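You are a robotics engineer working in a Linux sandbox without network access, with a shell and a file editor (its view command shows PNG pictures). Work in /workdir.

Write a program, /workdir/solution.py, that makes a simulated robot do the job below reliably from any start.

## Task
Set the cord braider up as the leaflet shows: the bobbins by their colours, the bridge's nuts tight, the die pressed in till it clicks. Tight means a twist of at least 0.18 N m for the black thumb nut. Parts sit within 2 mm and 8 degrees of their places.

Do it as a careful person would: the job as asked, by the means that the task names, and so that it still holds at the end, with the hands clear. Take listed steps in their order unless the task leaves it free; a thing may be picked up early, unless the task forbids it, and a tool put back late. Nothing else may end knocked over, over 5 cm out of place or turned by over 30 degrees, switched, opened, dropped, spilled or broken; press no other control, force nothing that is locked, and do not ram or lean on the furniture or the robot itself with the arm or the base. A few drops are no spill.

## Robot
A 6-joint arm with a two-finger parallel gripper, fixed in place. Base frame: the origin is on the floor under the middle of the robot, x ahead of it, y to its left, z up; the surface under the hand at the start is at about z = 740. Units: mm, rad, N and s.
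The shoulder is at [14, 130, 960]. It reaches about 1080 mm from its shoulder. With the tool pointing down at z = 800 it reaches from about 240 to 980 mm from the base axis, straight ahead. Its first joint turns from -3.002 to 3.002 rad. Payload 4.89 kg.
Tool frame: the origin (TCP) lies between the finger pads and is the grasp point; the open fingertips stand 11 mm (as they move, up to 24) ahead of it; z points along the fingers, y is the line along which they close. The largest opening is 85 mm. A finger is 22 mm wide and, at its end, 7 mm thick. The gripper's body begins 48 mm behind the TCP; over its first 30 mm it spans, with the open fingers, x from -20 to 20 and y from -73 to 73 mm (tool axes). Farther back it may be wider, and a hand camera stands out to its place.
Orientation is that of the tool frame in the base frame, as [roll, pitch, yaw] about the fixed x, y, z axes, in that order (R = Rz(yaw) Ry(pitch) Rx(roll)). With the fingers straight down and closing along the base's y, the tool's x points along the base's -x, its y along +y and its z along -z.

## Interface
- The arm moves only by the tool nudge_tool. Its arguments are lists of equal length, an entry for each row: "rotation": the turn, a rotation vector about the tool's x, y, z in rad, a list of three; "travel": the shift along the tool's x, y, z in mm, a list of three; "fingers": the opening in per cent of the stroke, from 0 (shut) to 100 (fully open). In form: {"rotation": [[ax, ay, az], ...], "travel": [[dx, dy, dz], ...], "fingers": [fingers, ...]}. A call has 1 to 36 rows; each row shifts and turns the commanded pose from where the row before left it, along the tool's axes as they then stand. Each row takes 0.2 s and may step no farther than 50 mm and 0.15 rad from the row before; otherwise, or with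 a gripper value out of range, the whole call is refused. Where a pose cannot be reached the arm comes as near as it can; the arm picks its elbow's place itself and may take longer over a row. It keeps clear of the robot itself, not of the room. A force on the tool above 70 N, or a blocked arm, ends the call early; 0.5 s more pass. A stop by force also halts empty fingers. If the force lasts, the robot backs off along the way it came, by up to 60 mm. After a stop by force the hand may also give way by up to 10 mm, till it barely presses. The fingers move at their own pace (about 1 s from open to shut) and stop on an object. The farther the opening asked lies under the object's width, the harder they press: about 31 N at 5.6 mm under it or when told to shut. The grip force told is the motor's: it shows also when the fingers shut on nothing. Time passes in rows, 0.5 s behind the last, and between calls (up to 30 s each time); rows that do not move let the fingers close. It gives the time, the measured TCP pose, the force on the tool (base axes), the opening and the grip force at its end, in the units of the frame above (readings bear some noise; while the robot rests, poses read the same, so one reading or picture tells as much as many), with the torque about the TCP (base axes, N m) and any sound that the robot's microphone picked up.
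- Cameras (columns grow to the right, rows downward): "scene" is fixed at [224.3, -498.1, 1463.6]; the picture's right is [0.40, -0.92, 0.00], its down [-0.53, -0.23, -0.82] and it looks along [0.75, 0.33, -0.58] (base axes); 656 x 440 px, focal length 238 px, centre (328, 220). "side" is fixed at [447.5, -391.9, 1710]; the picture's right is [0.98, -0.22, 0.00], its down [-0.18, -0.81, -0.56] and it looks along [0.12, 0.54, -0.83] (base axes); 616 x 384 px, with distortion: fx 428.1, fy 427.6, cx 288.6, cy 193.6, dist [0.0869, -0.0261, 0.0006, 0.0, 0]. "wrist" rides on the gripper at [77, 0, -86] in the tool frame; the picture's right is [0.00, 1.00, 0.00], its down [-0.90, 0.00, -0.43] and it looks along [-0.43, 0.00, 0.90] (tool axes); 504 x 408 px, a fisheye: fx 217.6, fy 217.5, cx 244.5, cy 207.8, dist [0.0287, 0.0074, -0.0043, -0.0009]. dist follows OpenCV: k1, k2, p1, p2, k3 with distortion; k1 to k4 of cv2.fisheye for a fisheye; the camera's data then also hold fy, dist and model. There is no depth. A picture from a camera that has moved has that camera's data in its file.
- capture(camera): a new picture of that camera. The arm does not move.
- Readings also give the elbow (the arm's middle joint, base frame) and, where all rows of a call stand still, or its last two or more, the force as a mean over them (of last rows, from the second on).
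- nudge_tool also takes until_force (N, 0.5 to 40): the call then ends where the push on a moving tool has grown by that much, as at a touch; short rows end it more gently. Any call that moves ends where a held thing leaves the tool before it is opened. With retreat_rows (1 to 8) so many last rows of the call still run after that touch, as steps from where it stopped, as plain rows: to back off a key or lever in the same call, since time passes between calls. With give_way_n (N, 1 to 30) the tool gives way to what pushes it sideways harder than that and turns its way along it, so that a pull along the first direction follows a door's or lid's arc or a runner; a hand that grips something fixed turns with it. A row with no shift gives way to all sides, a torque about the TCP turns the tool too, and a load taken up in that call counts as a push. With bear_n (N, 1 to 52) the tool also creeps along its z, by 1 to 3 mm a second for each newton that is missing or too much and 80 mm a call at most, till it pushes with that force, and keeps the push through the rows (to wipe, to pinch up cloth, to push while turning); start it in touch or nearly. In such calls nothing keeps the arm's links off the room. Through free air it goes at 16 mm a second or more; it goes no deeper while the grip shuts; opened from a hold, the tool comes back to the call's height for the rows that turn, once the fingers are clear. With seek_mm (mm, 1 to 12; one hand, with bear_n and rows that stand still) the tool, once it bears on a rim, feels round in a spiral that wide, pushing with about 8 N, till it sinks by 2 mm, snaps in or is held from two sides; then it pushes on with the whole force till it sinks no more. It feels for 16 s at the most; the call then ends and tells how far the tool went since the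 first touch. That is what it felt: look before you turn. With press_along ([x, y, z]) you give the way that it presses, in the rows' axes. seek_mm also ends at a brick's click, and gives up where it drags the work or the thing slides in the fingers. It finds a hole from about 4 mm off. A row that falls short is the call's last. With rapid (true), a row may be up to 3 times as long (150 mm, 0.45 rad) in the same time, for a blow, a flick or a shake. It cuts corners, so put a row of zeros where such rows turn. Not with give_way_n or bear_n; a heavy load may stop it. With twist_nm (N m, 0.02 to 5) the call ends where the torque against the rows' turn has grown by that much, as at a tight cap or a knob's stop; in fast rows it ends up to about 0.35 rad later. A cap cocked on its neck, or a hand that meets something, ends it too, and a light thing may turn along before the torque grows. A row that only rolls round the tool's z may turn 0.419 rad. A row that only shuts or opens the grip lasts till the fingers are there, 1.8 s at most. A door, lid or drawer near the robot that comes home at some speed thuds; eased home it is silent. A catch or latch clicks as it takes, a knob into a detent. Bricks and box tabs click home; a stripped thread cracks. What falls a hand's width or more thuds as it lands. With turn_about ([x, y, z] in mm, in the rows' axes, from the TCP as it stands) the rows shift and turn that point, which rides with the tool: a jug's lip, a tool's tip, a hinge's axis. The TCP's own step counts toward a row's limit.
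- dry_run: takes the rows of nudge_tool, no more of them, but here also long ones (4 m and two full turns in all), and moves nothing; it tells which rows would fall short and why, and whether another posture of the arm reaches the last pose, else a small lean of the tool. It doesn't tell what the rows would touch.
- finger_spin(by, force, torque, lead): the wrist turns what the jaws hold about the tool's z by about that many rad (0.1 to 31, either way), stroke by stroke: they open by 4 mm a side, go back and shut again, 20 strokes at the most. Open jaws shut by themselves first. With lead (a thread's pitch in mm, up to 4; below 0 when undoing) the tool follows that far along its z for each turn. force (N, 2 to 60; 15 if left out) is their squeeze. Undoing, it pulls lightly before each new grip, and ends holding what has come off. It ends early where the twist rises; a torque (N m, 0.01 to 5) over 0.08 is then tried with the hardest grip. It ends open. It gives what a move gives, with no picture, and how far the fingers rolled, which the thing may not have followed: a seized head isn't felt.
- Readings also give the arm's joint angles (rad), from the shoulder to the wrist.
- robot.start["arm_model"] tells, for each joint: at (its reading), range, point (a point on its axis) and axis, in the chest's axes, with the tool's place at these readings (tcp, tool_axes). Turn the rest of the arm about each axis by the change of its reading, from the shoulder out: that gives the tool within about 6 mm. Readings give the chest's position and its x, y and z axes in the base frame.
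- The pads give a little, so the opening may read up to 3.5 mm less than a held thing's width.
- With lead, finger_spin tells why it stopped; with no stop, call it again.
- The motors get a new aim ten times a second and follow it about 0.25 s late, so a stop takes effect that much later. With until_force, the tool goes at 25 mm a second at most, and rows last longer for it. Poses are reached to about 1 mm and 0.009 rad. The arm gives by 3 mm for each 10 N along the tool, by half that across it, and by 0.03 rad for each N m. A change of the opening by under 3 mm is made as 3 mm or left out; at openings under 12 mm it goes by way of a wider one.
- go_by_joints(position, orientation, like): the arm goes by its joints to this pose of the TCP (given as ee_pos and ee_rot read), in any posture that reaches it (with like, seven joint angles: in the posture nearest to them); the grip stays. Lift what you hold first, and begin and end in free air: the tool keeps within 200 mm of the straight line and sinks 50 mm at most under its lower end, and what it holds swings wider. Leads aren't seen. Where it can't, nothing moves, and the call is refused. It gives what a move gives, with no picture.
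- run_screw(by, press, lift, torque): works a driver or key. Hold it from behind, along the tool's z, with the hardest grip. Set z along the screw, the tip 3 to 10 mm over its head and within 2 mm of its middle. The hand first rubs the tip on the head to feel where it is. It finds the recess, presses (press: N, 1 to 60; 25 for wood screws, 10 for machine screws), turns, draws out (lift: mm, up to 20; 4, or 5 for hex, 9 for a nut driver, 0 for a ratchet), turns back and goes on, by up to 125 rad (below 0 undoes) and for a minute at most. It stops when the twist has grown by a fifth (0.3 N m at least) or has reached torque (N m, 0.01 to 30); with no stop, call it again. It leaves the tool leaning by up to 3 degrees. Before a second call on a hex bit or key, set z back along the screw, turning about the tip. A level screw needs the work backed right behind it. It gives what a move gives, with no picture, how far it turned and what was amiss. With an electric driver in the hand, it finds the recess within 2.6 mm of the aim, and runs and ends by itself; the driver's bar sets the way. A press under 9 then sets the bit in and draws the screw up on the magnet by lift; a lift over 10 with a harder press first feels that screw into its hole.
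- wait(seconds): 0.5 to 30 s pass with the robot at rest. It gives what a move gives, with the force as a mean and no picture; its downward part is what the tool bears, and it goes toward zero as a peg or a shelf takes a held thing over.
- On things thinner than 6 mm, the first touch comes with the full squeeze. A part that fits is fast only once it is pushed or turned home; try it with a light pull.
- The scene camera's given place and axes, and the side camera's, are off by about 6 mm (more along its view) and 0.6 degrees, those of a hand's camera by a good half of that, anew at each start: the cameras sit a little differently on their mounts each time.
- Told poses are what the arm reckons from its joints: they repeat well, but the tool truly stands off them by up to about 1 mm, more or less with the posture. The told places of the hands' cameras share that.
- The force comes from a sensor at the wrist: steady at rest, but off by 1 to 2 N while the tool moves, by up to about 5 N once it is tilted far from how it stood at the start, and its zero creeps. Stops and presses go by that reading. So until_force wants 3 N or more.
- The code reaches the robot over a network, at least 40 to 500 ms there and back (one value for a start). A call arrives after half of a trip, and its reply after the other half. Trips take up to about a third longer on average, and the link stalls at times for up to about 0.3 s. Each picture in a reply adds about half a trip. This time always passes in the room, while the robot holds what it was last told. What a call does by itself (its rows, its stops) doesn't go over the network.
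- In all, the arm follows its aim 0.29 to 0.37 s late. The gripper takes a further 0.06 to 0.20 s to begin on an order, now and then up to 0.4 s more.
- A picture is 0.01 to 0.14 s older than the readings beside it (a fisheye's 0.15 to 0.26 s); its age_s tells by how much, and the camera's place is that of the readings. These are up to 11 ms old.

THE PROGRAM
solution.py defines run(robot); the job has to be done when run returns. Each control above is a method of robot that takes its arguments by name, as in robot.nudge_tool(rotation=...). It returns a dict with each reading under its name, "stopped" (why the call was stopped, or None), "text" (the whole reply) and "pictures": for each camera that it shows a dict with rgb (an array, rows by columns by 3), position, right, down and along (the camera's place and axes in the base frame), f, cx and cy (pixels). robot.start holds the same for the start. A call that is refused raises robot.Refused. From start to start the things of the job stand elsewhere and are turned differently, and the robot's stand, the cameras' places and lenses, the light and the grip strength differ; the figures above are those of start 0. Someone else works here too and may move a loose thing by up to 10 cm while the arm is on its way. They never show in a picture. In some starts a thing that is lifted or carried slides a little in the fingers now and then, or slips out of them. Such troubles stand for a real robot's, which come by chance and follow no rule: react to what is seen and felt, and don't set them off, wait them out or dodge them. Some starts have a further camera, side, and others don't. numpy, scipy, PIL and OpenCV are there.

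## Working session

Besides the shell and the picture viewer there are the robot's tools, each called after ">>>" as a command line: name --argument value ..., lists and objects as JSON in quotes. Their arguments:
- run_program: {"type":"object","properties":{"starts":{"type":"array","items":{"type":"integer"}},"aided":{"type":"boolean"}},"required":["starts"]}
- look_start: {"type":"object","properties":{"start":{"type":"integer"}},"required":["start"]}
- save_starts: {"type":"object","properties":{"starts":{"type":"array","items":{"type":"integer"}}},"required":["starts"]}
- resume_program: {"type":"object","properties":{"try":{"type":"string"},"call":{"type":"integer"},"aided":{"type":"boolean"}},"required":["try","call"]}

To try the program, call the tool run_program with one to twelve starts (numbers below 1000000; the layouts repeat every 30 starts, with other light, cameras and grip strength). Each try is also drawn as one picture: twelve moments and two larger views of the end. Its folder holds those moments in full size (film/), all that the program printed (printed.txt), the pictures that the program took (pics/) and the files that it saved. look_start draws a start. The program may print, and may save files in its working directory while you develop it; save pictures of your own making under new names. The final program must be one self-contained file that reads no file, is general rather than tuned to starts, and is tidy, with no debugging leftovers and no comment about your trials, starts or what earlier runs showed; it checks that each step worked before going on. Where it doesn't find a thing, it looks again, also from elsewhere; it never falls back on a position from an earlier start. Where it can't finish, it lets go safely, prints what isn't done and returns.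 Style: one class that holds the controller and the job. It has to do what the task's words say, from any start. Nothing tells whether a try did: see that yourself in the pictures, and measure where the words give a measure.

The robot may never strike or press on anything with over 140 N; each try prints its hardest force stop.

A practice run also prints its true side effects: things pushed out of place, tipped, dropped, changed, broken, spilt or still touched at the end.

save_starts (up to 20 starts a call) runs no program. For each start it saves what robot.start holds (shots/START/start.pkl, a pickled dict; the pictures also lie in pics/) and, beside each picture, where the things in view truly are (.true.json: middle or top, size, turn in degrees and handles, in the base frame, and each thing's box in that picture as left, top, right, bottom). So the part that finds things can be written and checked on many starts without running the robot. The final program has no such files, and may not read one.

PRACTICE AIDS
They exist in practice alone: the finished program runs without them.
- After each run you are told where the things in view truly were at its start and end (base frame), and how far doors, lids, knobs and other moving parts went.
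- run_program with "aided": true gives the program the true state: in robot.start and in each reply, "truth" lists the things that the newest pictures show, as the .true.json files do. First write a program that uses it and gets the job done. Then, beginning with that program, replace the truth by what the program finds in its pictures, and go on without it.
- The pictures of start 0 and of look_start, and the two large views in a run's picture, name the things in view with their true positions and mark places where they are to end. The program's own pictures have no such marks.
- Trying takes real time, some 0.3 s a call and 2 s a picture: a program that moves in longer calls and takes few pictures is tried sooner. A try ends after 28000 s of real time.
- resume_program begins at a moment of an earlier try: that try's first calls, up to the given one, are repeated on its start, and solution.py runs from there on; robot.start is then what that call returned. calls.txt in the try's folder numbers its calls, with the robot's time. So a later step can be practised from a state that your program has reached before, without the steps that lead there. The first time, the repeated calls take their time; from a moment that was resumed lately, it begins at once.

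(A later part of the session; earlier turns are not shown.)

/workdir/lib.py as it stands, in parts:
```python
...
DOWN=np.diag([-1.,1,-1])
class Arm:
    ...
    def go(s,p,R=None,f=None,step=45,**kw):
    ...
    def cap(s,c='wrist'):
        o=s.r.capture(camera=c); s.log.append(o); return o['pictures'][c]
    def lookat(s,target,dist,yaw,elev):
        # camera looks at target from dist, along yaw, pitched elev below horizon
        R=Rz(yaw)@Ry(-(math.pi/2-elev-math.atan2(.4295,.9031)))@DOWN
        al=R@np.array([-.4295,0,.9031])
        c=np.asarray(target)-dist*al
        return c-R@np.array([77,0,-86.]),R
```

>>> run_program --starts '[0]' --aided true

```text
start 0: the program ran to its end; ended at 9 s after 7 calls; force stops 0; side effects: none; picture: runs/004_start0/film.png
truly, at the start (base frame, mm): scarlet bobbin middle [548.0, 250.0, 768.0], turned -18.0 degrees; ivory bobbin middle [502.0, 425.0, 768.0], turned -148.0 degrees; navy bobbin middle [903.0, 439.0, 768.0], turned 10.0 degrees; lemon bobbin middle [718.0, 279.0, 768.0], turned -92.0 degrees; ivory bobbin middle [805.0, 276.0, 771.0], turned -166.0 degrees; scarlet bobbin middle [748.0, 397.0, 776.0], turned -90.0 degrees; lemon bobbin middle [681.0, 467.0, 768.0], turned 76.0 degrees; navy bobbin middle [531.0, 329.0, 768.0], turned 101.0 degrees; die bridge middle [721.0, -58.0, 762.0], turned -3.0 degrees; black thumb nut middle [462.0, -137.0, 747.0], turned 93.0 degrees; black thumb nut middle [713.0, -188.0, 747.0], turned 122.0 degrees; braiding die middle [737.0, -117.0, 759.0], turned -86.0 degrees
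truly, at the end (base frame, mm): scarlet bobbin middle [548.0, 250.0, 768.0], turned -18.0 degrees; ivory bobbin middle [502.0, 425.0, 768.0], turned -148.0 degrees; navy bobbin middle [903.0, 439.0, 768.0], turned 10.0 degrees; lemon bobbin middle [718.0, 279.0, 768.0], turned -92.0 degrees; ivory bobbin middle [805.0, 276.0, 771.0], turned -166.0 degrees; scarlet bobbin middle [748.0, 397.0, 776.0], turned -90.0 degrees; lemon bobbin middle [681.0, 467.0, 768.0], turned 76.0 degrees; navy bobbin middle [531.0, 329.0, 768.0], turned 101.0 degrees; die bridge middle [721.0, -58.0, 762.0], turned -3.0 degrees; black thumb nut middle [462.0, -137.0, 747.0], turned 93.0 degrees; black thumb nut middle [713.0, -188.0, 747.0], turned 122.0 degrees; braiding die middle [737.0, -117.0, 759.0], turned -86.0 degrees; braider leaflet middle [978.0, 104.0, 873.0], turned -89.0 degrees; bridge board middle [719.0, -85.0, 749.0], turned -93.0 degrees; bobbin board middle [716.0, 365.0, 751.0], turned -90.0 degrees; pinion spindle middle [713.0, -255.0, 775.0], turned -90.0 degrees
go [ 600  130 1050] -> [ 599.3  130.  1049.6] F [0.3, -0.2, 0.1] w 85.2 t 2.8 stop None []
time_s: 2.8
ee_pos: [599.3, 130.0, 1049.6]
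ee_rot: [3.142, 0.0, -3.141]
contact_force: [0.3, -0.2, 0.1]
ft_torque: [0.02, 0.04, 0.01]
gripper_width: 85.2
grip_force: 0.1
joint angles: [-0.007, 0.134, 0.0, 1.667, 1.801, 1.571, -0.007]
elbow: [117.0, 6.9, 1381.2]
joints allow a turn about the tool's z of: [2.967, -2.967]
chest position: [-0.0, 0.1, 960.0]
chest axes: [[1.0, 0.0, 0.0], [0.0, 1.0, 0.0], [0.0, 0.0, 1.0]]
[ 835.96289777  130.         1016.63670984]
go [ 836.   130.  1016.6] -> [ 836.1  130.1 1016.7] F [-0.2, -0.5, -0.3] w 85.2 t 5.1 stop None []
taken
{'position': array([ 447.5, -391.9, 1710. ]), 'right': array([ 0.9757, -0.2192,  0.    ]), 'down': array([-0.1818, -0.8094, -0.5585]), 'along': array([ 0.1224,  0.5449, -0.8295]), 'f': 428.1, 'cx': 288.6, 'cy': 193.6, 'fy': 427.6, 'dist': array([ 0.0869, -0.0261,  0.0006,  0.    ,  0.    ]), 'model': 'radial', 'age_s': 0.09}
[732.7113948  130.         962.36300462]
go [732.7 130.  962.4] -> [733.1 128.9 962.1] F [0.1, -0.1, -0.1] w 85.2 t 8.2 stop None []
```

```bash
cd /workdir; ls -R runs/004_start0; cat runs/004_start0/calls.txt; python3 -c "
import cv2,numpy as np,glob
fs=sorted(glob.glob('runs/004_start0/pics/*wrist.png'));print(fs)
ims=[cv2.imread(f) for f in fs]
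cv2.imwrite('v/a.png',cv2.resize(cv2.rotate(ims[-2],cv2.ROTATE_180),None,fx=3,fy=3,interpolation=cv2.INTER_CUBIC))
cv2.imwrite('v/b.png',cv2.resize(cv2.rotate(ims[-1],cv2.ROTATE_180),None,fx=3,fy=3,interpolation=cv2.INTER_CUBIC))
"
```

```text
runs/004_start0:
calls.txt
film
film.png
log.pkl
pics
printed.txt
solution.py

runs/004_start0/film:
00_0s.png
01_0s.png
02_0s.png
03_5s.png
04_5s.png
05_5s.png
06_5s.png
07_5s.png
08_5s.png
09_9s.png
10_9s.png
11_9s.png

runs/004_start0/pics:
000_scene.json
000_scene.png
000_side.json
000_side.png
000_wrist.json
000_wrist.png
002_wrist.json
002_wrist.png
005_wrist.json
005_wrist.png
006_side.json
006_side.png
008_wrist.json
008_wrist.png
1 2.8 s nudge_tool
2 2.9 s capture
3 5.1 s nudge_tool
4 5.3 s capture
5 5.5 s capture
6 8.2 s nudge_tool
7 8.4 s capture
['runs/004_start0/pics/000_wrist.png', 'runs/004_start0/pics/002_wrist.png', 'runs/004_start0/pics/005_wrist.png', 'runs/004_start0/pics/008_wrist.png']
```

View /workdir/v/a.png

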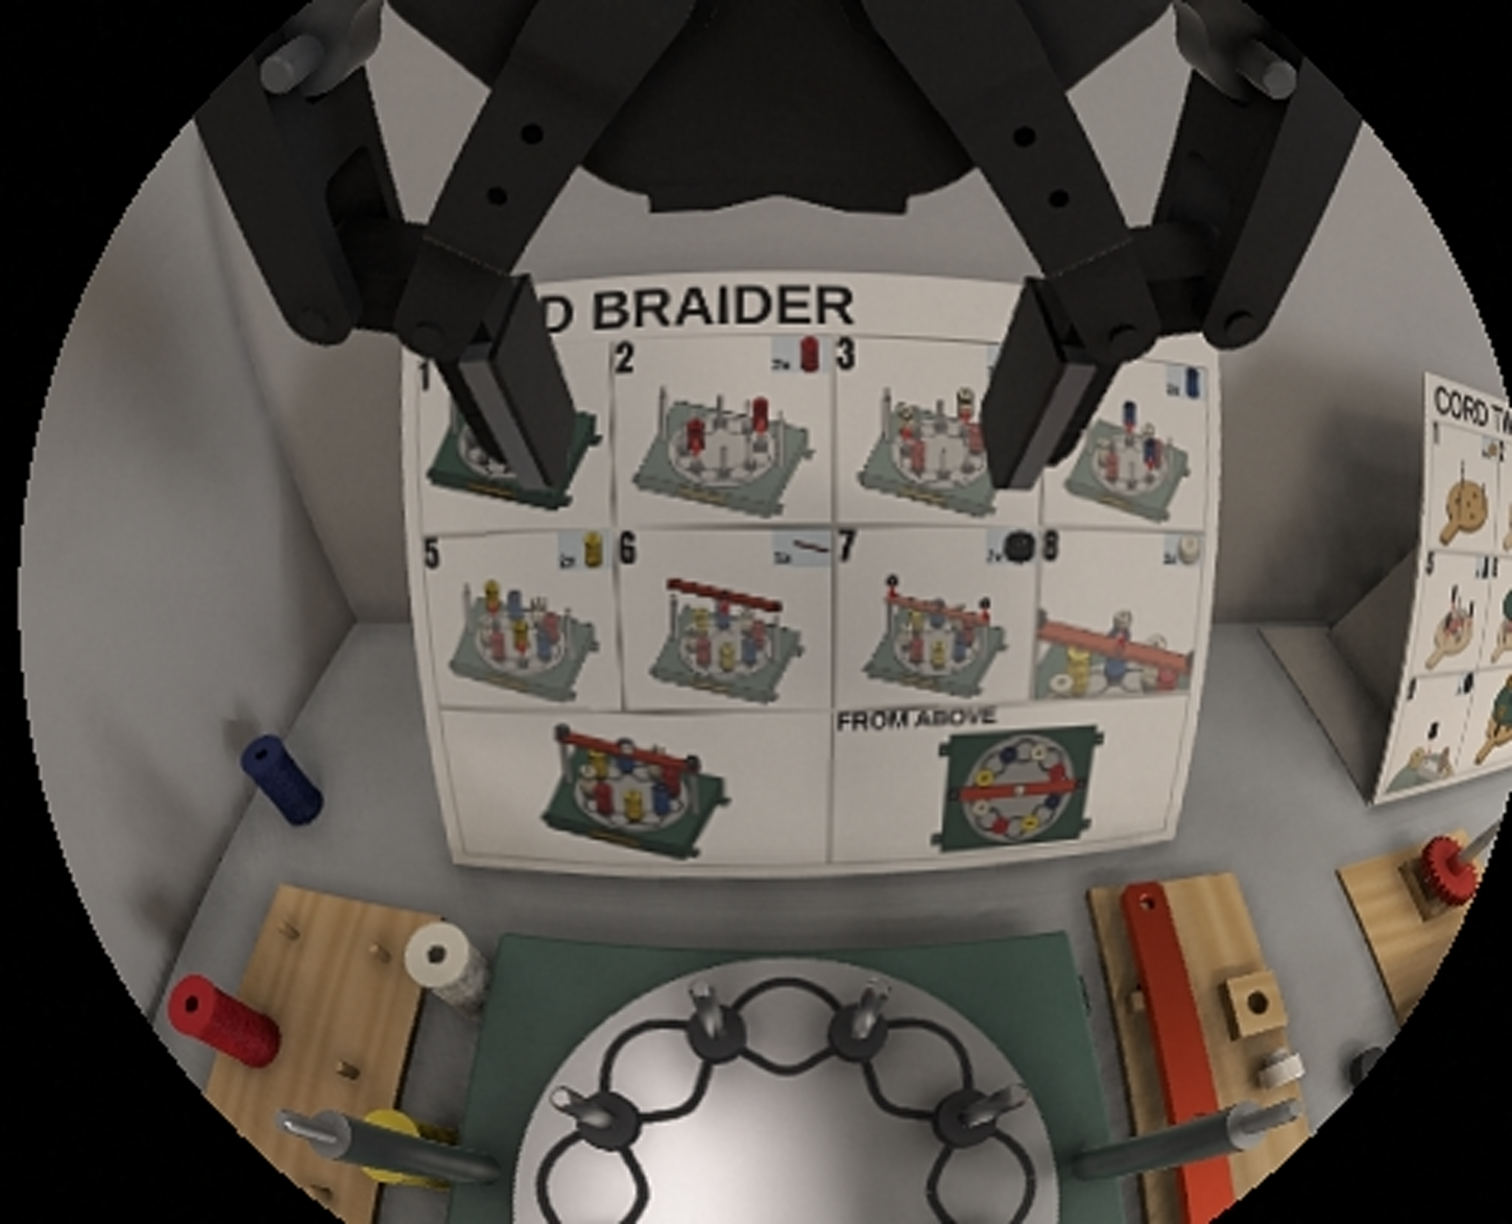

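View /workdir/runs/004_start0/film.png

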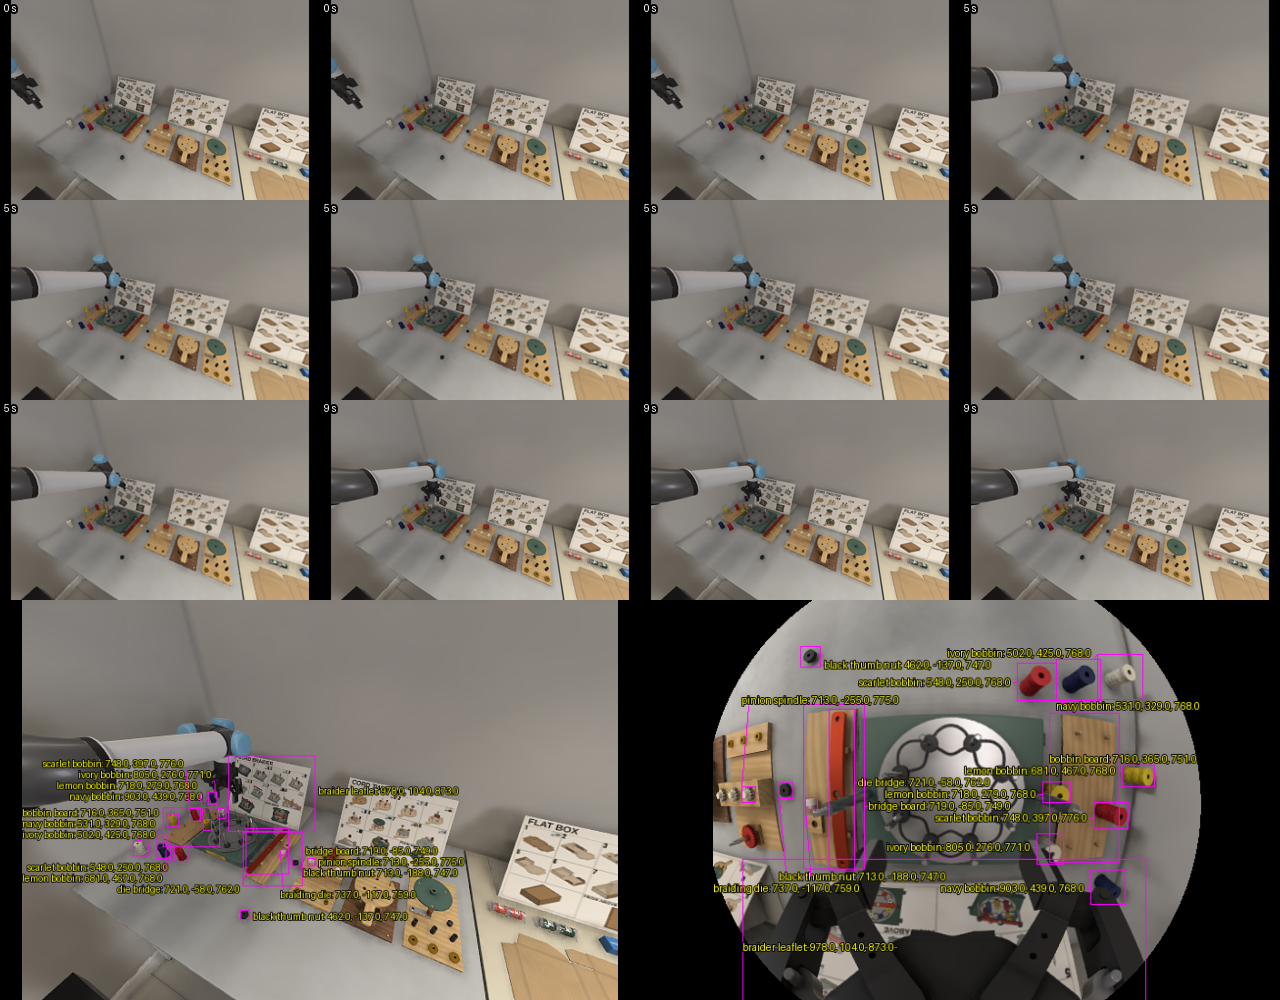

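```bash
cd /workdir; cat > main.py <<'EOF'
def run(robot):
    a=Arm(robot)
    o=a.go([600,130,1050],DOWN)
    for tgt in ([935,25,785],[935,185,785],[975,0,865],[975,110,865],[975,200,865],[1010,180,930],[1010,30,930]):
        p,R=a.lookat(tgt,185,0,math.radians(45))
        a.go(p,R); a.cap()
    a.go([700,110,1000],DOWN); a.cap()
    for yaw,el,d in ((0,30,330),(0,64.5,280),(0.7,40,300),(-0.7,40,300),(1.57,55,330),(-1.57,55,330)):
        p,R=a.lookat([730,110,830],d,yaw,math.radians(el))
        a.go(a.p*[1,1,0]+[0,0,1020]); a.go([p[0],p[1],1020],R); a.go(p,R); a.cap()
    print(a.log[-1]['truth'] if 'truth' in a.log[-1] else None)
    pickle.dump(a.log,open('log.pkl','wb'))
EOF
cat lib.py main.py > solution.py
```

```text
(no output)
```

>>> run_program --starts '[0]' --aided true

```text
start 0: the program ran to its end; ended at 55 s after 41 calls; force stops 0; side effects: none; picture: runs/005_start0/film.png
truly, at the start (base frame, mm): scarlet bobbin middle [548.0, 250.0, 768.0], turned -18.0 degrees; ivory bobbin middle [502.0, 425.0, 768.0], turned -148.0 degrees; navy bobbin middle [903.0, 439.0, 768.0], turned 10.0 degrees; lemon bobbin middle [718.0, 279.0, 768.0], turned -92.0 degrees; ivory bobbin middle [805.0, 276.0, 771.0], turned -166.0 degrees; scarlet bobbin middle [748.0, 397.0, 776.0], turned -90.0 degrees; lemon bobbin middle [681.0, 467.0, 768.0], turned 76.0 degrees; navy bobbin middle [531.0, 329.0, 768.0], turned 101.0 degrees; die bridge middle [721.0, -58.0, 762.0], turned -3.0 degrees; black thumb nut middle [462.0, -137.0, 747.0], turned 93.0 degrees; black thumb nut middle [713.0, -188.0, 747.0], turned 122.0 degrees; braiding die middle [737.0, -117.0, 759.0], turned -86.0 degrees
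truly, at the end (base frame, mm): scarlet bobbin middle [548.0, 250.0, 768.0], turned -18.0 degrees; ivory bobbin middle [502.0, 425.0, 768.0], turned -148.0 degrees; navy bobbin middle [903.0, 439.0, 768.0], turned 10.0 degrees; lemon bobbin middle [718.0, 279.0, 768.0], turned -92.0 degrees; ivory bobbin middle [805.0, 276.0, 771.0], turned -166.0 degrees; scarlet bobbin middle [748.0, 397.0, 776.0], turned -90.0 degrees; lemon bobbin middle [681.0, 467.0, 768.0], turned 76.0 degrees; navy bobbin middle [531.0, 329.0, 768.0], turned 101.0 degrees; die bridge middle [721.0, -58.0, 762.0], turned -3.0 degrees; black thumb nut middle [462.0, -137.0, 747.0], turned 93.0 degrees; black thumb nut middle [713.0, -188.0, 747.0], turned 122.0 degrees; braiding die middle [737.0, -117.0, 759.0], turned -86.0 degrees; bobbin board middle [716.0, 365.0, 751.0], turned -90.0 degrees; braider leaflet middle [978.0, 104.0, 873.0], turned -89.0 degrees; bridge board middle [719.0, -85.0, 749.0], turned -93.0 degrees
028.2] F [-0.1, 0.1, 0.8] w 85.2 t 47.4 stop None []
go [ 730.3   11.3 1020. ] -> [ 730.5   11.2 1020.4] F [-0.3, -0.2, 1.0] w 85.2 t 48.6 stop None []
go [ 729.9  209.1 1020. ] -> [ 730.9  209.4 1020.3] F [0.6, -0.7, -0.8] w 85.2 t 54.0 stop None []
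go [ 729.9  209.1 1028.3] -> [ 729.8  208.4 1029. ] F [0.3, -0.3, -1.2] w 85.2 t 55.0 stop None []
[{'name': 'scarlet bobbin', 'centre': [548.0, 250.0, 768.0], 'size': [30.0, 30.0, 56.0], 'yaw': -18.0, 'tilt': 0, 'foot_top_z': [740.0, 796.0]}, {'name': 'ivory bobbin', 'centre': [502.0, 425.0, 768.0], 'size': [30.0, 30.0, 56.0], 'yaw': -148.0, 'tilt': 0, 'foot_top_z': [740.0, 796.0]}, {'name': 'navy bobbin', 'centre': [903.0, 439.0, 768.0], 'size': [30.0, 30.0, 56.0], 'yaw': 10.0, 'tilt': 0, 'foot_top_z': [740.0, 796.0]}, {'name': 'lemon bobbin', 'centre': [718.0, 279.0, 768.0], 'size': [30.0, 30.0, 56.0], 'yaw': -92.0, 'tilt': 0, 'foot_top_z': [740.0, 796.0]}, {'name': 'ivory bobbin', 'centre': [805.0, 276.0, 771.0], 'size': [30.0, 30.0, 56.0], 'yaw': -166.0, 'tilt': 0, 'foot_top_z': [743.0, 799.0]}, {'name': 'scarlet bobbin', 'centre': [748.0, 397.0, 776.0], 'size': [30.0, 30.0, 56.0], 'yaw': -90.0, 'tilt': 0, 'foot_top_z': [748.0, 804.0]}, {'name': 'lemon bobbin', 'centre': [681.0, 467.0, 768.0], 'size': [30.0, 30.0, 56.0], 'yaw': 76.0, 'tilt': 0, 'foot_top_z': [740.0, 796.0]}, {'name': 'navy bobbin', 'centre': [531.0, 329.0, 768.0], 'size': [30.0, 30.0, 56.0], 'yaw': 101.0, 'tilt': 0, 'foot_top_z': [740.0, 796.0]}, {'name': 'die bridge', 'centre': [721.0, -58.0, 762.0], 'size': [264.0, 24.0, 8.0], 'yaw': -3.0, 'tilt': 0, 'foot_top_z': [758.0, 766.0]}, {'name': 'black thumb nut', 'centre': [462.0, -137.0, 747.0], 'size': [26.0, 26.0, 14.0], 'yaw': 93.0, 'tilt': 0, 'foot_top_z': [740.0, 754.0]}, {'name': 'black thumb nut', 'centre': [713.0, -188.0, 747.0], 'size': [26.0, 26.0, 14.0], 'yaw': 122.0, 'tilt': 0, 'foot_top_z': [740.0, 754.0]}, {'name': 'braiding die', 'centre': [737.0, -117.0, 759.0], 'size': [22.0, 22.0, 18.0], 'yaw': -86.0, 'tilt': 90, 'foot_top_z': [744.0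, 774.0]}, {'name': 'bobbin board', 'centre': [716.0, 365.0, 751.0], 'size': [116.0, 255.0, 22.0], 'yaw': -90.0, 'tilt': 0, 'foot_top_z': [740.0, 762.0]}, {'name': 'braider leaflet', 'centre': [978.0, 104.0, 873.0], 'size': [420.0, 193.0, 265.0], 'yaw': -89.0, 'tilt': 0, 'foot_top_z': [740.0, 1005.0]}, {'name': 'bridge board', 'centre': [719.0, -85.0, 749.0], 'size': [100.0, 280.0, 18.0], 'yaw': -93.0, 'tilt': 0, 'foot_top_z': [740.0, 758.0]}]
```

```bash
cd /workdir; cat > vis.py <<'EOF'
import numpy as np, cv2, json, glob
def load(f):
    c=json.load(open(f.replace('.png','.json'))); c={k:(np.array(v) if isinstance(v,list) else v) for k,v in c.items()}
    c['rgb']=cv2.imread(f)[:,:,::-1].copy(); return c
def project(c,P):
    P=np.asarray(P,float); d=P-c['position']; x=d@c['right'];y=d@c['down'];z=d@c['along']
    if c.get('model')=='fisheye':
        r=np.hypot(x,y)+1e-9; th=np.arctan2(r,z); k=c['dist']; t2=th*th
        td=th*(1+t2*(k[0]+t2*(k[1]+t2*(k[2]+t2*k[3])))); u=x/r*td; v=y/r*td
    else:
        u=x/z; v=y/z
        if 'dist' in c:
            k1,k2,p1,p2,k3=c['dist']; r2=u*u+v*v; g=1+r2*(k1+r2*(k2+r2*k3))
            u,v=u*g+2*p1*u*v+p2*(r2+2*u*u), v*g+p1*(r2+2*v*v)+2*p2*u*v
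    return np.stack([c['cx']+c['f']*u,c['cy']+c.get('fy',c['f'])*v],-1)
def plane(c,o,ex,ey,w,h,s):
    xs=(np.arange(int(w*s))+.5)/s-w/2; ys=(np.arange(int(h*s))+.5)/s-h/2
    P=np.asarray(o)+xs[None,:,None]*np.asarray(ex)+ys[:,None,None]*np.asarray(ey)
    uv=project(c,P).astype(np.float32)
    return cv2.remap(c['rgb'],uv[...,0],uv[...,1],cv2.INTER_CUBIC)
def save(f,im): cv2.imwrite(f,np.ascontiguousarray(im[:,:,::-1]))
def grid(ims,n):
    h=max(i.shape[0] for i in ims);w=max(i.shape[1] for i in ims)
    ims=[np.pad(i,((0,h-i.shape[0]),(0,w-i.shape[1]),(0,0))) for i in ims]
    while len(ims)%n: ims.append(np.zeros_like(ims[0]))
    return np.vstack([np.hstack(ims[i:i+n]) for i in range(0,len(ims),n)])
def up(im,s): return cv2.resize(im,None,fx=s,fy=s,interpolation=cv2.INTER_CUBIC)
EOF
python3 -c "
from vis import *
fs=sorted(glob.glob('runs/005_start0/pics/*wrist.png'))[1:];print(len(fs))
ims=[up(load(f)['rgb'][::-1,::-1][120:300,140:380],3) for f in fs[:6]]
save('v/a.png',grid(ims,2))
ims=[up(load(f)['rgb'][::-1,::-1][90:,60:460],2) for f in fs[7:11]]
save('v/b.png',grid(ims,2))
"
```

```text
14
```

View /workdir/v/a.png

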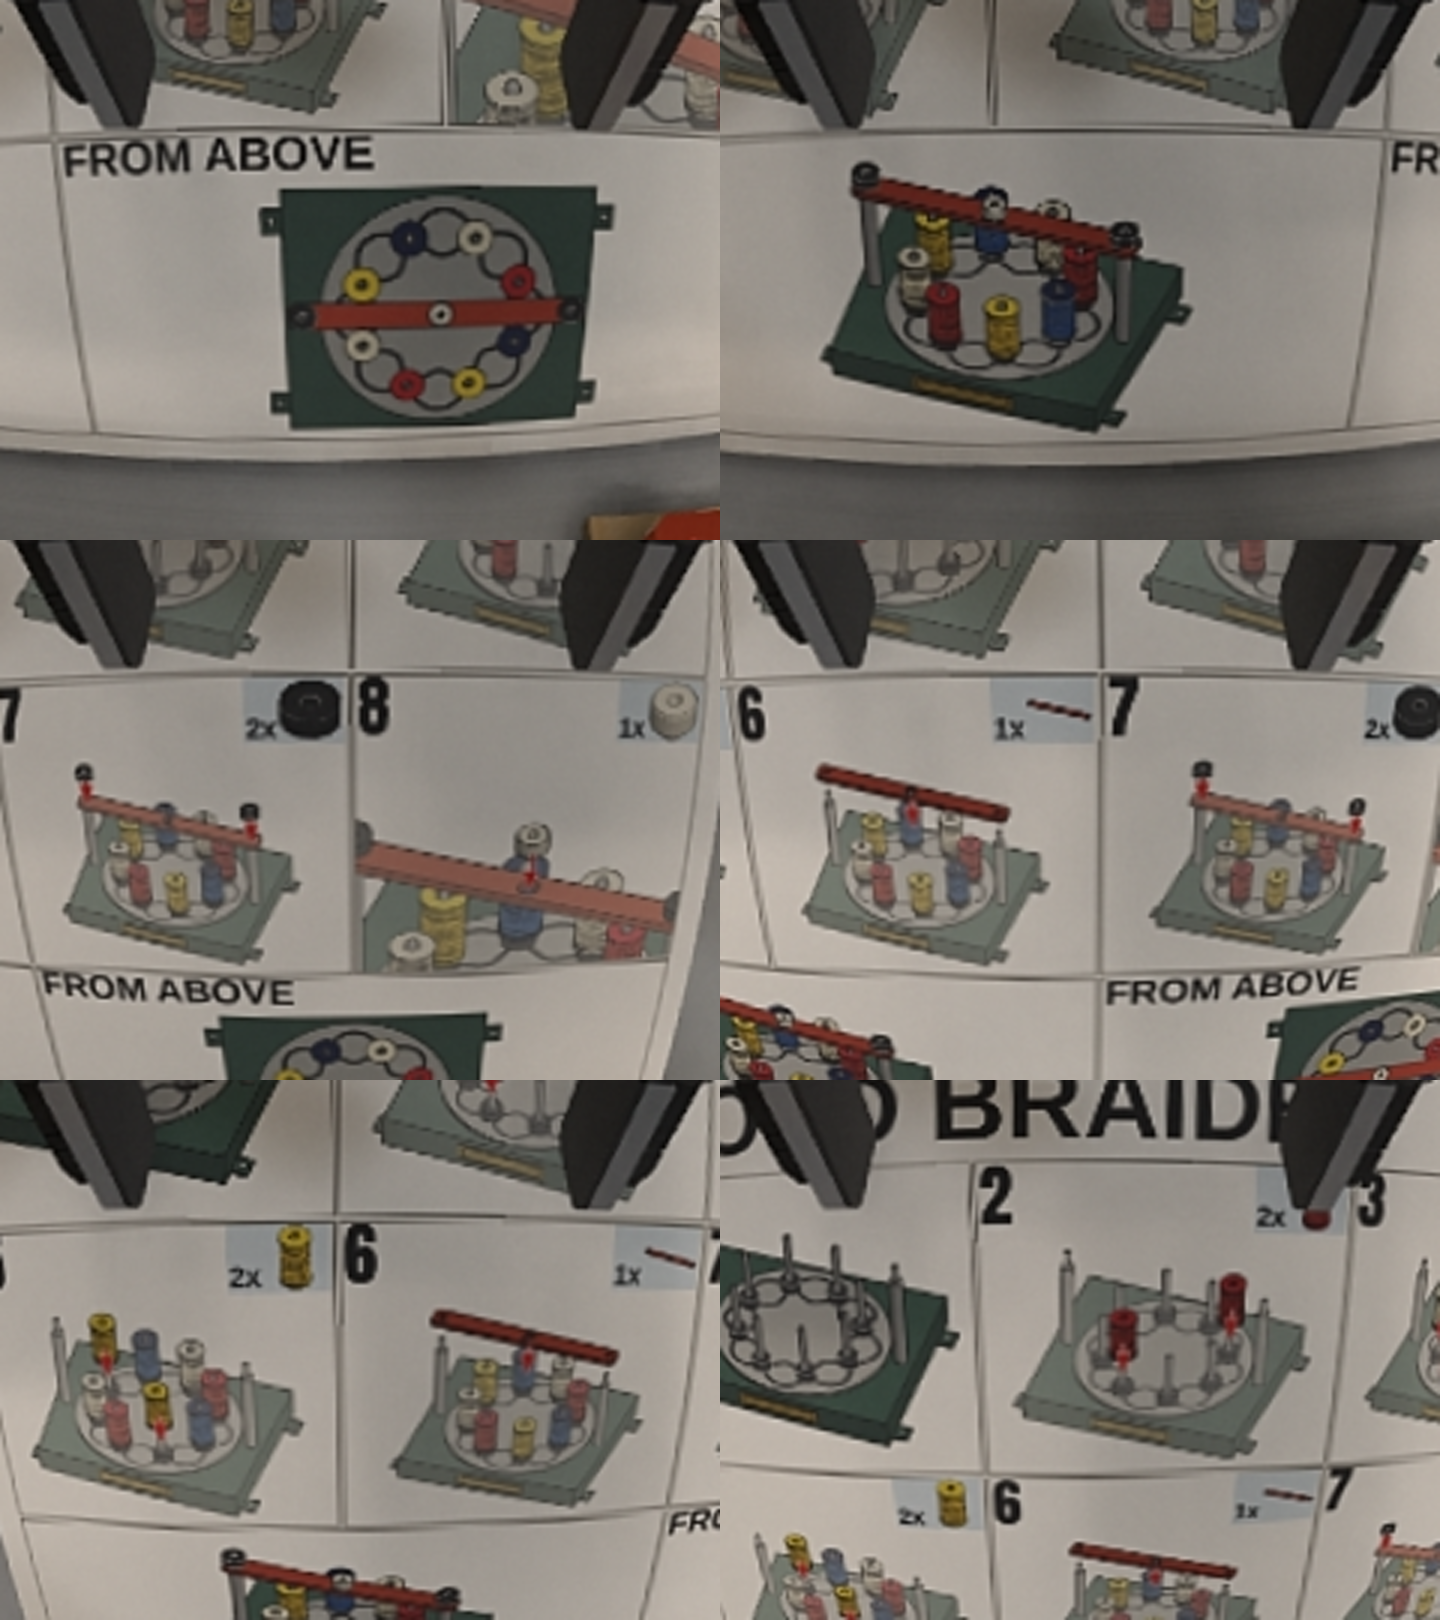

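View /workdir/v/b.png

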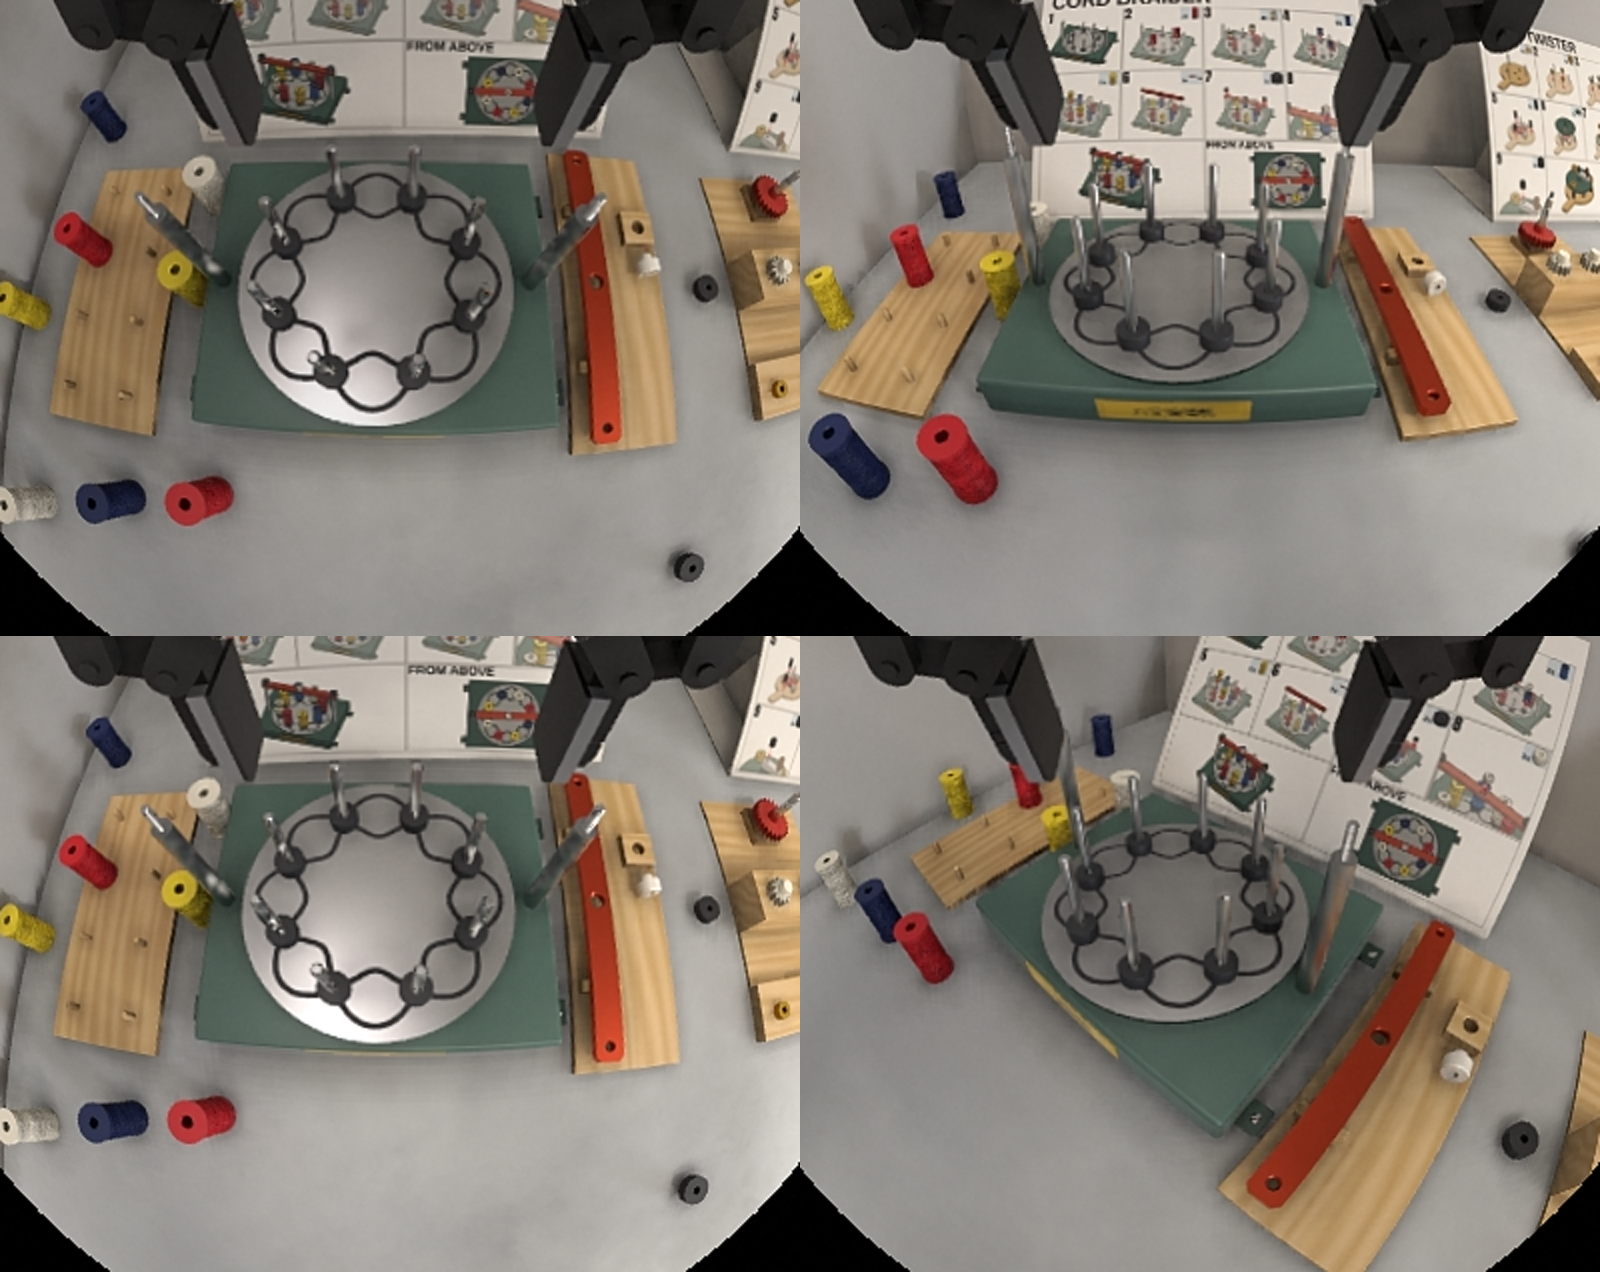

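```bash
cd /workdir; python3 -c "
from vis import *
fs=sorted(glob.glob('runs/005_start0/pics/*wrist.png'))[1:]
cs=[load(f) for f in fs[7:]]
for c in cs: print(c['position'],c['along'])
ims=[]
for i in (0,3,5,6):
    im=plane(cs[i],[720,110,772],[0,-1,0],[-1,0,0],330,280,2.2)
    for k in range(-150,151,50):
        x=int((k+165)*2.2); im[::6,x]=(0,255,255)
        if abs(k)<140: y=int((k+140)*2.2); im[y,::6]=(0,255,255)
    ims.append(im)
save('v/a.png',grid(ims,2))
"
```

```text
[ 621.6  108.8 1084.2] [ 0.4374 -0.0044 -0.8993]
[444.3 109.  995.6] [ 0.8649  0.0016 -0.502 ]
[ 609.2  108.8 1082.1] [ 0.4346  0.002  -0.9006]
[ 553.7  -38.5 1023. ] [ 0.5809  0.4922 -0.6482]
[ 554.4  256.9 1023.7] [ 0.5888 -0.492  -0.6413]
[ 730.2  -78.9 1101.3] [-0.0027  0.5669 -0.8238]
[ 730.2  297.8 1101.4] [-0.0019 -0.5728 -0.8197]
```

View /workdir/v/a.png

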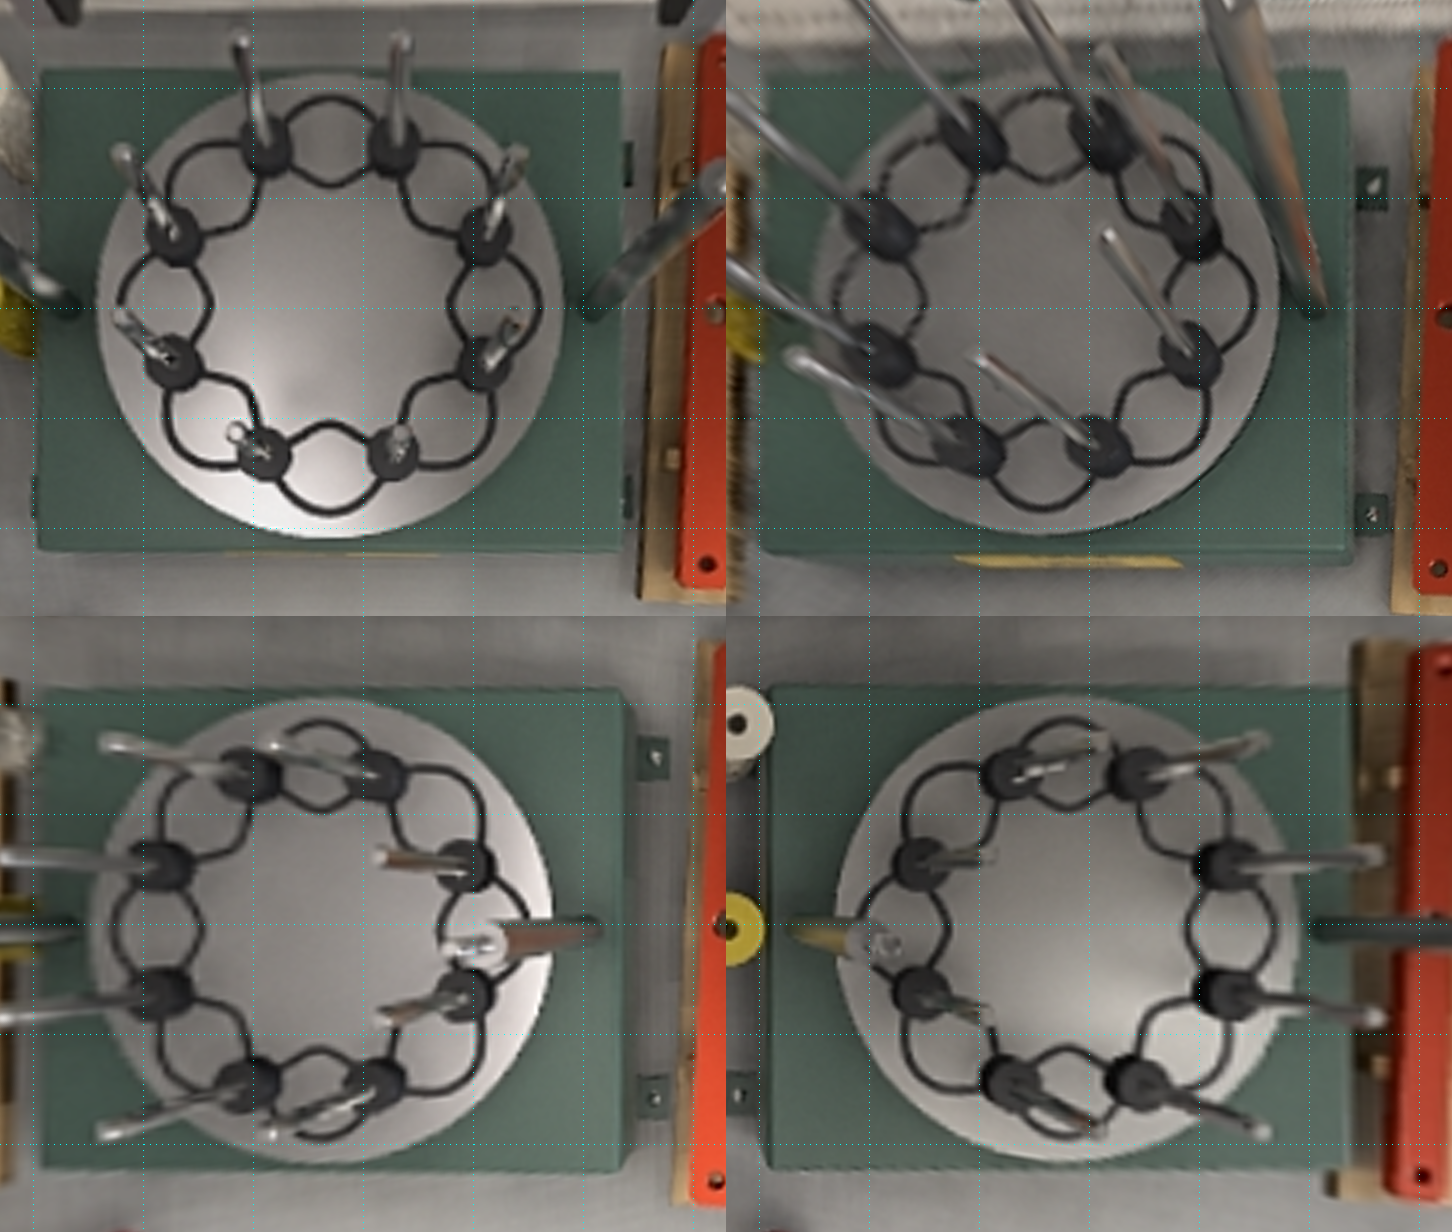

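```bash
cd /workdir; cat > ba0.py <<'EOF'
from vis import *
from scipy.optimize import least_squares
from scipy.spatial.transform import Rotation as Rot
from scipy.ndimage import map_coordinates
import sys
def corr(c,d):
    c=dict(c); M=np.stack([c['right'],c['down'],c['along']],1)
    U,_,Vt=np.linalg.svd(M); M=U@Vt
    c['position']=c['position']+M@d[:3]; M=M@Rot.from_rotvec(d[3:]/200).as_matrix()
    c['right'],c['down'],c['along']=M.T; return c
th=np.radians(np.arange(0,360,2.0)); 
tt=th[np.abs(np.cos(4*th))>0.8]
def pts(p,e=0):
    x,y,z,yaw,Rd,R,A=p[:7]
    def pol(r,t): return np.stack([x+r*np.cos(t+yaw),y+r*np.sin(t+yaw),z+0*t],-1)
    t=tt+e
    return np.vstack([pol(Rd,th+e),pol(R+A*np.cos(4*t),t),pol(R-A*np.cos(4*t),t)])
kind=np.r_[np.zeros(len(th)),np.ones(2*len(tt))]
def measure(c,p,rng):
    uv=project(c,pts(p)); t=project(c,pts(p,1e-3))-uv; t/=np.linalg.norm(t,axis=1)[:,None]; n=np.stack([-t[:,1],t[:,0]],1)
    ctr=project(c,p[:3]); n*=np.sign(((uv-ctr)*n).sum(1))[:,None]
    s=np.arange(-rng-2,rng+2.01,.25); q=uv[:,None]+s[None,:,None]*n[:,None]
    g=c['rgb'].astype(float)[...,0]
    pr=map_coordinates(g,[q[...,1],q[...,0]],order=3,mode='nearest')
    sc=np.where(kind[:,None]==0,pr[:,5:-11]-pr[:,11:-5],pr[:,2:-14]+pr[:,14:-2]-2*pr[:,8:-8]-abs(pr[:,2:-14]-pr[:,14:-2]))
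    k=np.clip(sc.argmax(1),1,sc.shape[1]-2); i=np.arange(len(k)); a,b,cc=sc[i,k-1],sc[i,k],sc[i,k+1]
    off=s[8:-8][k]+.25*np.clip((a-cc)/(2*(a-2*b+cc)-1e-9),-1,1)
    return uv+off[:,None]*n,n,b>15
def solve(cs,p):
  for rng in (6,4,2,1.5,1.5):
    ms=[measure(corr(c,p[7:13]),p,rng) for c in cs]
    def res(p,split=False):
        P=pts(p); r=[(((project(corr(c,p[7:13]),P)-m[0])*m[1]).sum(1))[m[2]] for c,m in zip(cs,ms)]
        if split: return r
        return np.concatenate(r+[p[7:13]*0.05])
    p=least_squares(res,p,loss='cauchy',f_scale=max(.3,rng/6)).x
    print(np.round(p,3),[round(1.48*np.median(abs(r)),3) for r in res(p,True)])
  return p,ms
if __name__=='__main__':
  fs=sorted(glob.glob('runs/005_start0/pics/*wrist.png'))[1:]
  cs=[load(f) for f in fs[7:]]
  p,ms=solve(cs,np.array([719,125,779,0,103,73.5,20.5,0,0,0,0,0,0.]))
  np.save('p0.npy',p)
  for c,m in zip(cs,ms):
    f=lambda d:(((project(corr(c,p[7:13]),pts(p+np.r_[d,np.zeros(9)]))-m[0])*m[1]).sum(1))[m[2]]
    o=least_squares(f,np.zeros(4),loss='cauchy',f_scale=.3); print(np.round(o.x,3),1.48*np.median(abs(o.fun)))
EOF
python3 ba0.py
```

```text
[ 7.17691e+02  1.24491e+02  7.79416e+02 -4.00000e-03  1.04821e+02
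  7.39130e+01  1.98320e+01  8.60000e-02 -4.91200e+00 -5.63400e+00
 -2.66500e+00 -3.11000e-01  5.30000e-02] [np.float64(0.118), np.float64(0.277), np.float64(0.195), np.float64(0.237), np.float64(0.206), np.float64(0.183), np.float64(0.168)]
[ 7.17646e+02  1.24522e+02  7.79417e+02 -4.00000e-03  1.05039e+02
  7.40450e+01  1.98890e+01  1.48000e-01 -4.53900e+00 -6.27900e+00
 -2.46200e+00 -3.41000e-01 -1.10000e-02] [np.float64(0.115), np.float64(0.249), np.float64(0.194), np.float64(0.224), np.float64(0.196), np.float64(0.154), np.float64(0.146)]
[ 7.17650e+02  1.24533e+02  7.79454e+02 -4.00000e-03  1.05077e+02
  7.40690e+01  1.98980e+01  1.31000e-01 -4.51500e+00 -6.42300e+00
 -2.46500e+00 -3.32000e-01  1.00000e-02] [np.float64(0.109), np.float64(0.23), np.float64(0.186), np.float64(0.217), np.float64(0.186), np.float64(0.144), np.float64(0.139)]
[ 7.17650e+02  1.24535e+02  7.79457e+02 -4.00000e-03  1.05078e+02
  7.40690e+01  1.98980e+01  1.23000e-01 -4.53000e+00 -6.42600e+00
 -2.47300e+00 -3.27000e-01  1.20000e-02] [np.float64(0.111), np.float64(0.223), np.float64(0.184), np.float64(0.216), np.float64(0.181), np.float64(0.144), np.float64(0.134)]
[ 7.17650e+02  1.24535e+02  7.79457e+02 -4.00000e-03  1.05078e+02
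  7.40690e+01  1.98980e+01  1.23000e-01 -4.53000e+00 -6.42500e+00
 -2.47300e+00 -3.27000e-01  1.20000e-02] [np.float64(0.111), np.float64(0.222), np.float64(0.183), np.float64(0.217), np.float64(0.182), np.float64(0.144), np.float64(0.134)]
[-0.008 -0.022 -0.134  0.   ] 0.1103959161130281
[ 0.432  0.201 -0.299  0.   ] 0.17036872113054988
[0.073 0.237 0.189 0.001] 0.11142230820641418
[-0.119 -0.184 -0.235 -0.001] 0.15681184514839852
[-0.043 -0.204  0.048  0.001] 0.1347689108190944
[ 0.072 -0.158  0.382 -0.   ] 0.1276500981367266
[-0.061  0.11   0.073 -0.001] 0.12990425683208293
```

```bash
cd /workdir; python3 -c "
from ba0 import *
fs=sorted(glob.glob('runs/005_start0/pics/*wrist.png'))[1:]
p=np.load('p0.npy')
cs=[corr(load(f),p[7:13]) for f in fs[7:]]
def side(c,xy,z0,z1,w,s):
    d=np.r_[xy,0]-c['position']*[1,1,0]; d/=np.linalg.norm(d); ex=np.array([d[1],-d[0],0])
    im=plane(c,np.r_[xy,(z0+z1)/2],ex,[0,0,-1],w,z1-z0,s)
    for z in range(z0,z1,10):
        y=min(int((z1-z)*s),im.shape[0]-1); im[y,:8]=(0,255,255); cv2.putText(im,str(z),(8,y),0,.35,(0,255,255))
    im[::8,im.shape[1]//2]=(0,255,255)
    return im
ims=[]
for ci,a,r in ((1,202.5,74),(1,157.5,74),(3,202.5,74),(3,247.5,74),(1,270,120),(3,270,120),(4,90,120),(0,90,120)):
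    t=np.radians(a)+p[3]; ims.append(side(cs[ci],p[:2]+r*np.array([np.cos(t),np.sin(t)]),740,930,40,5))
save('v/a.png',grid(ims,8))
"
```

```text
(no output)
```

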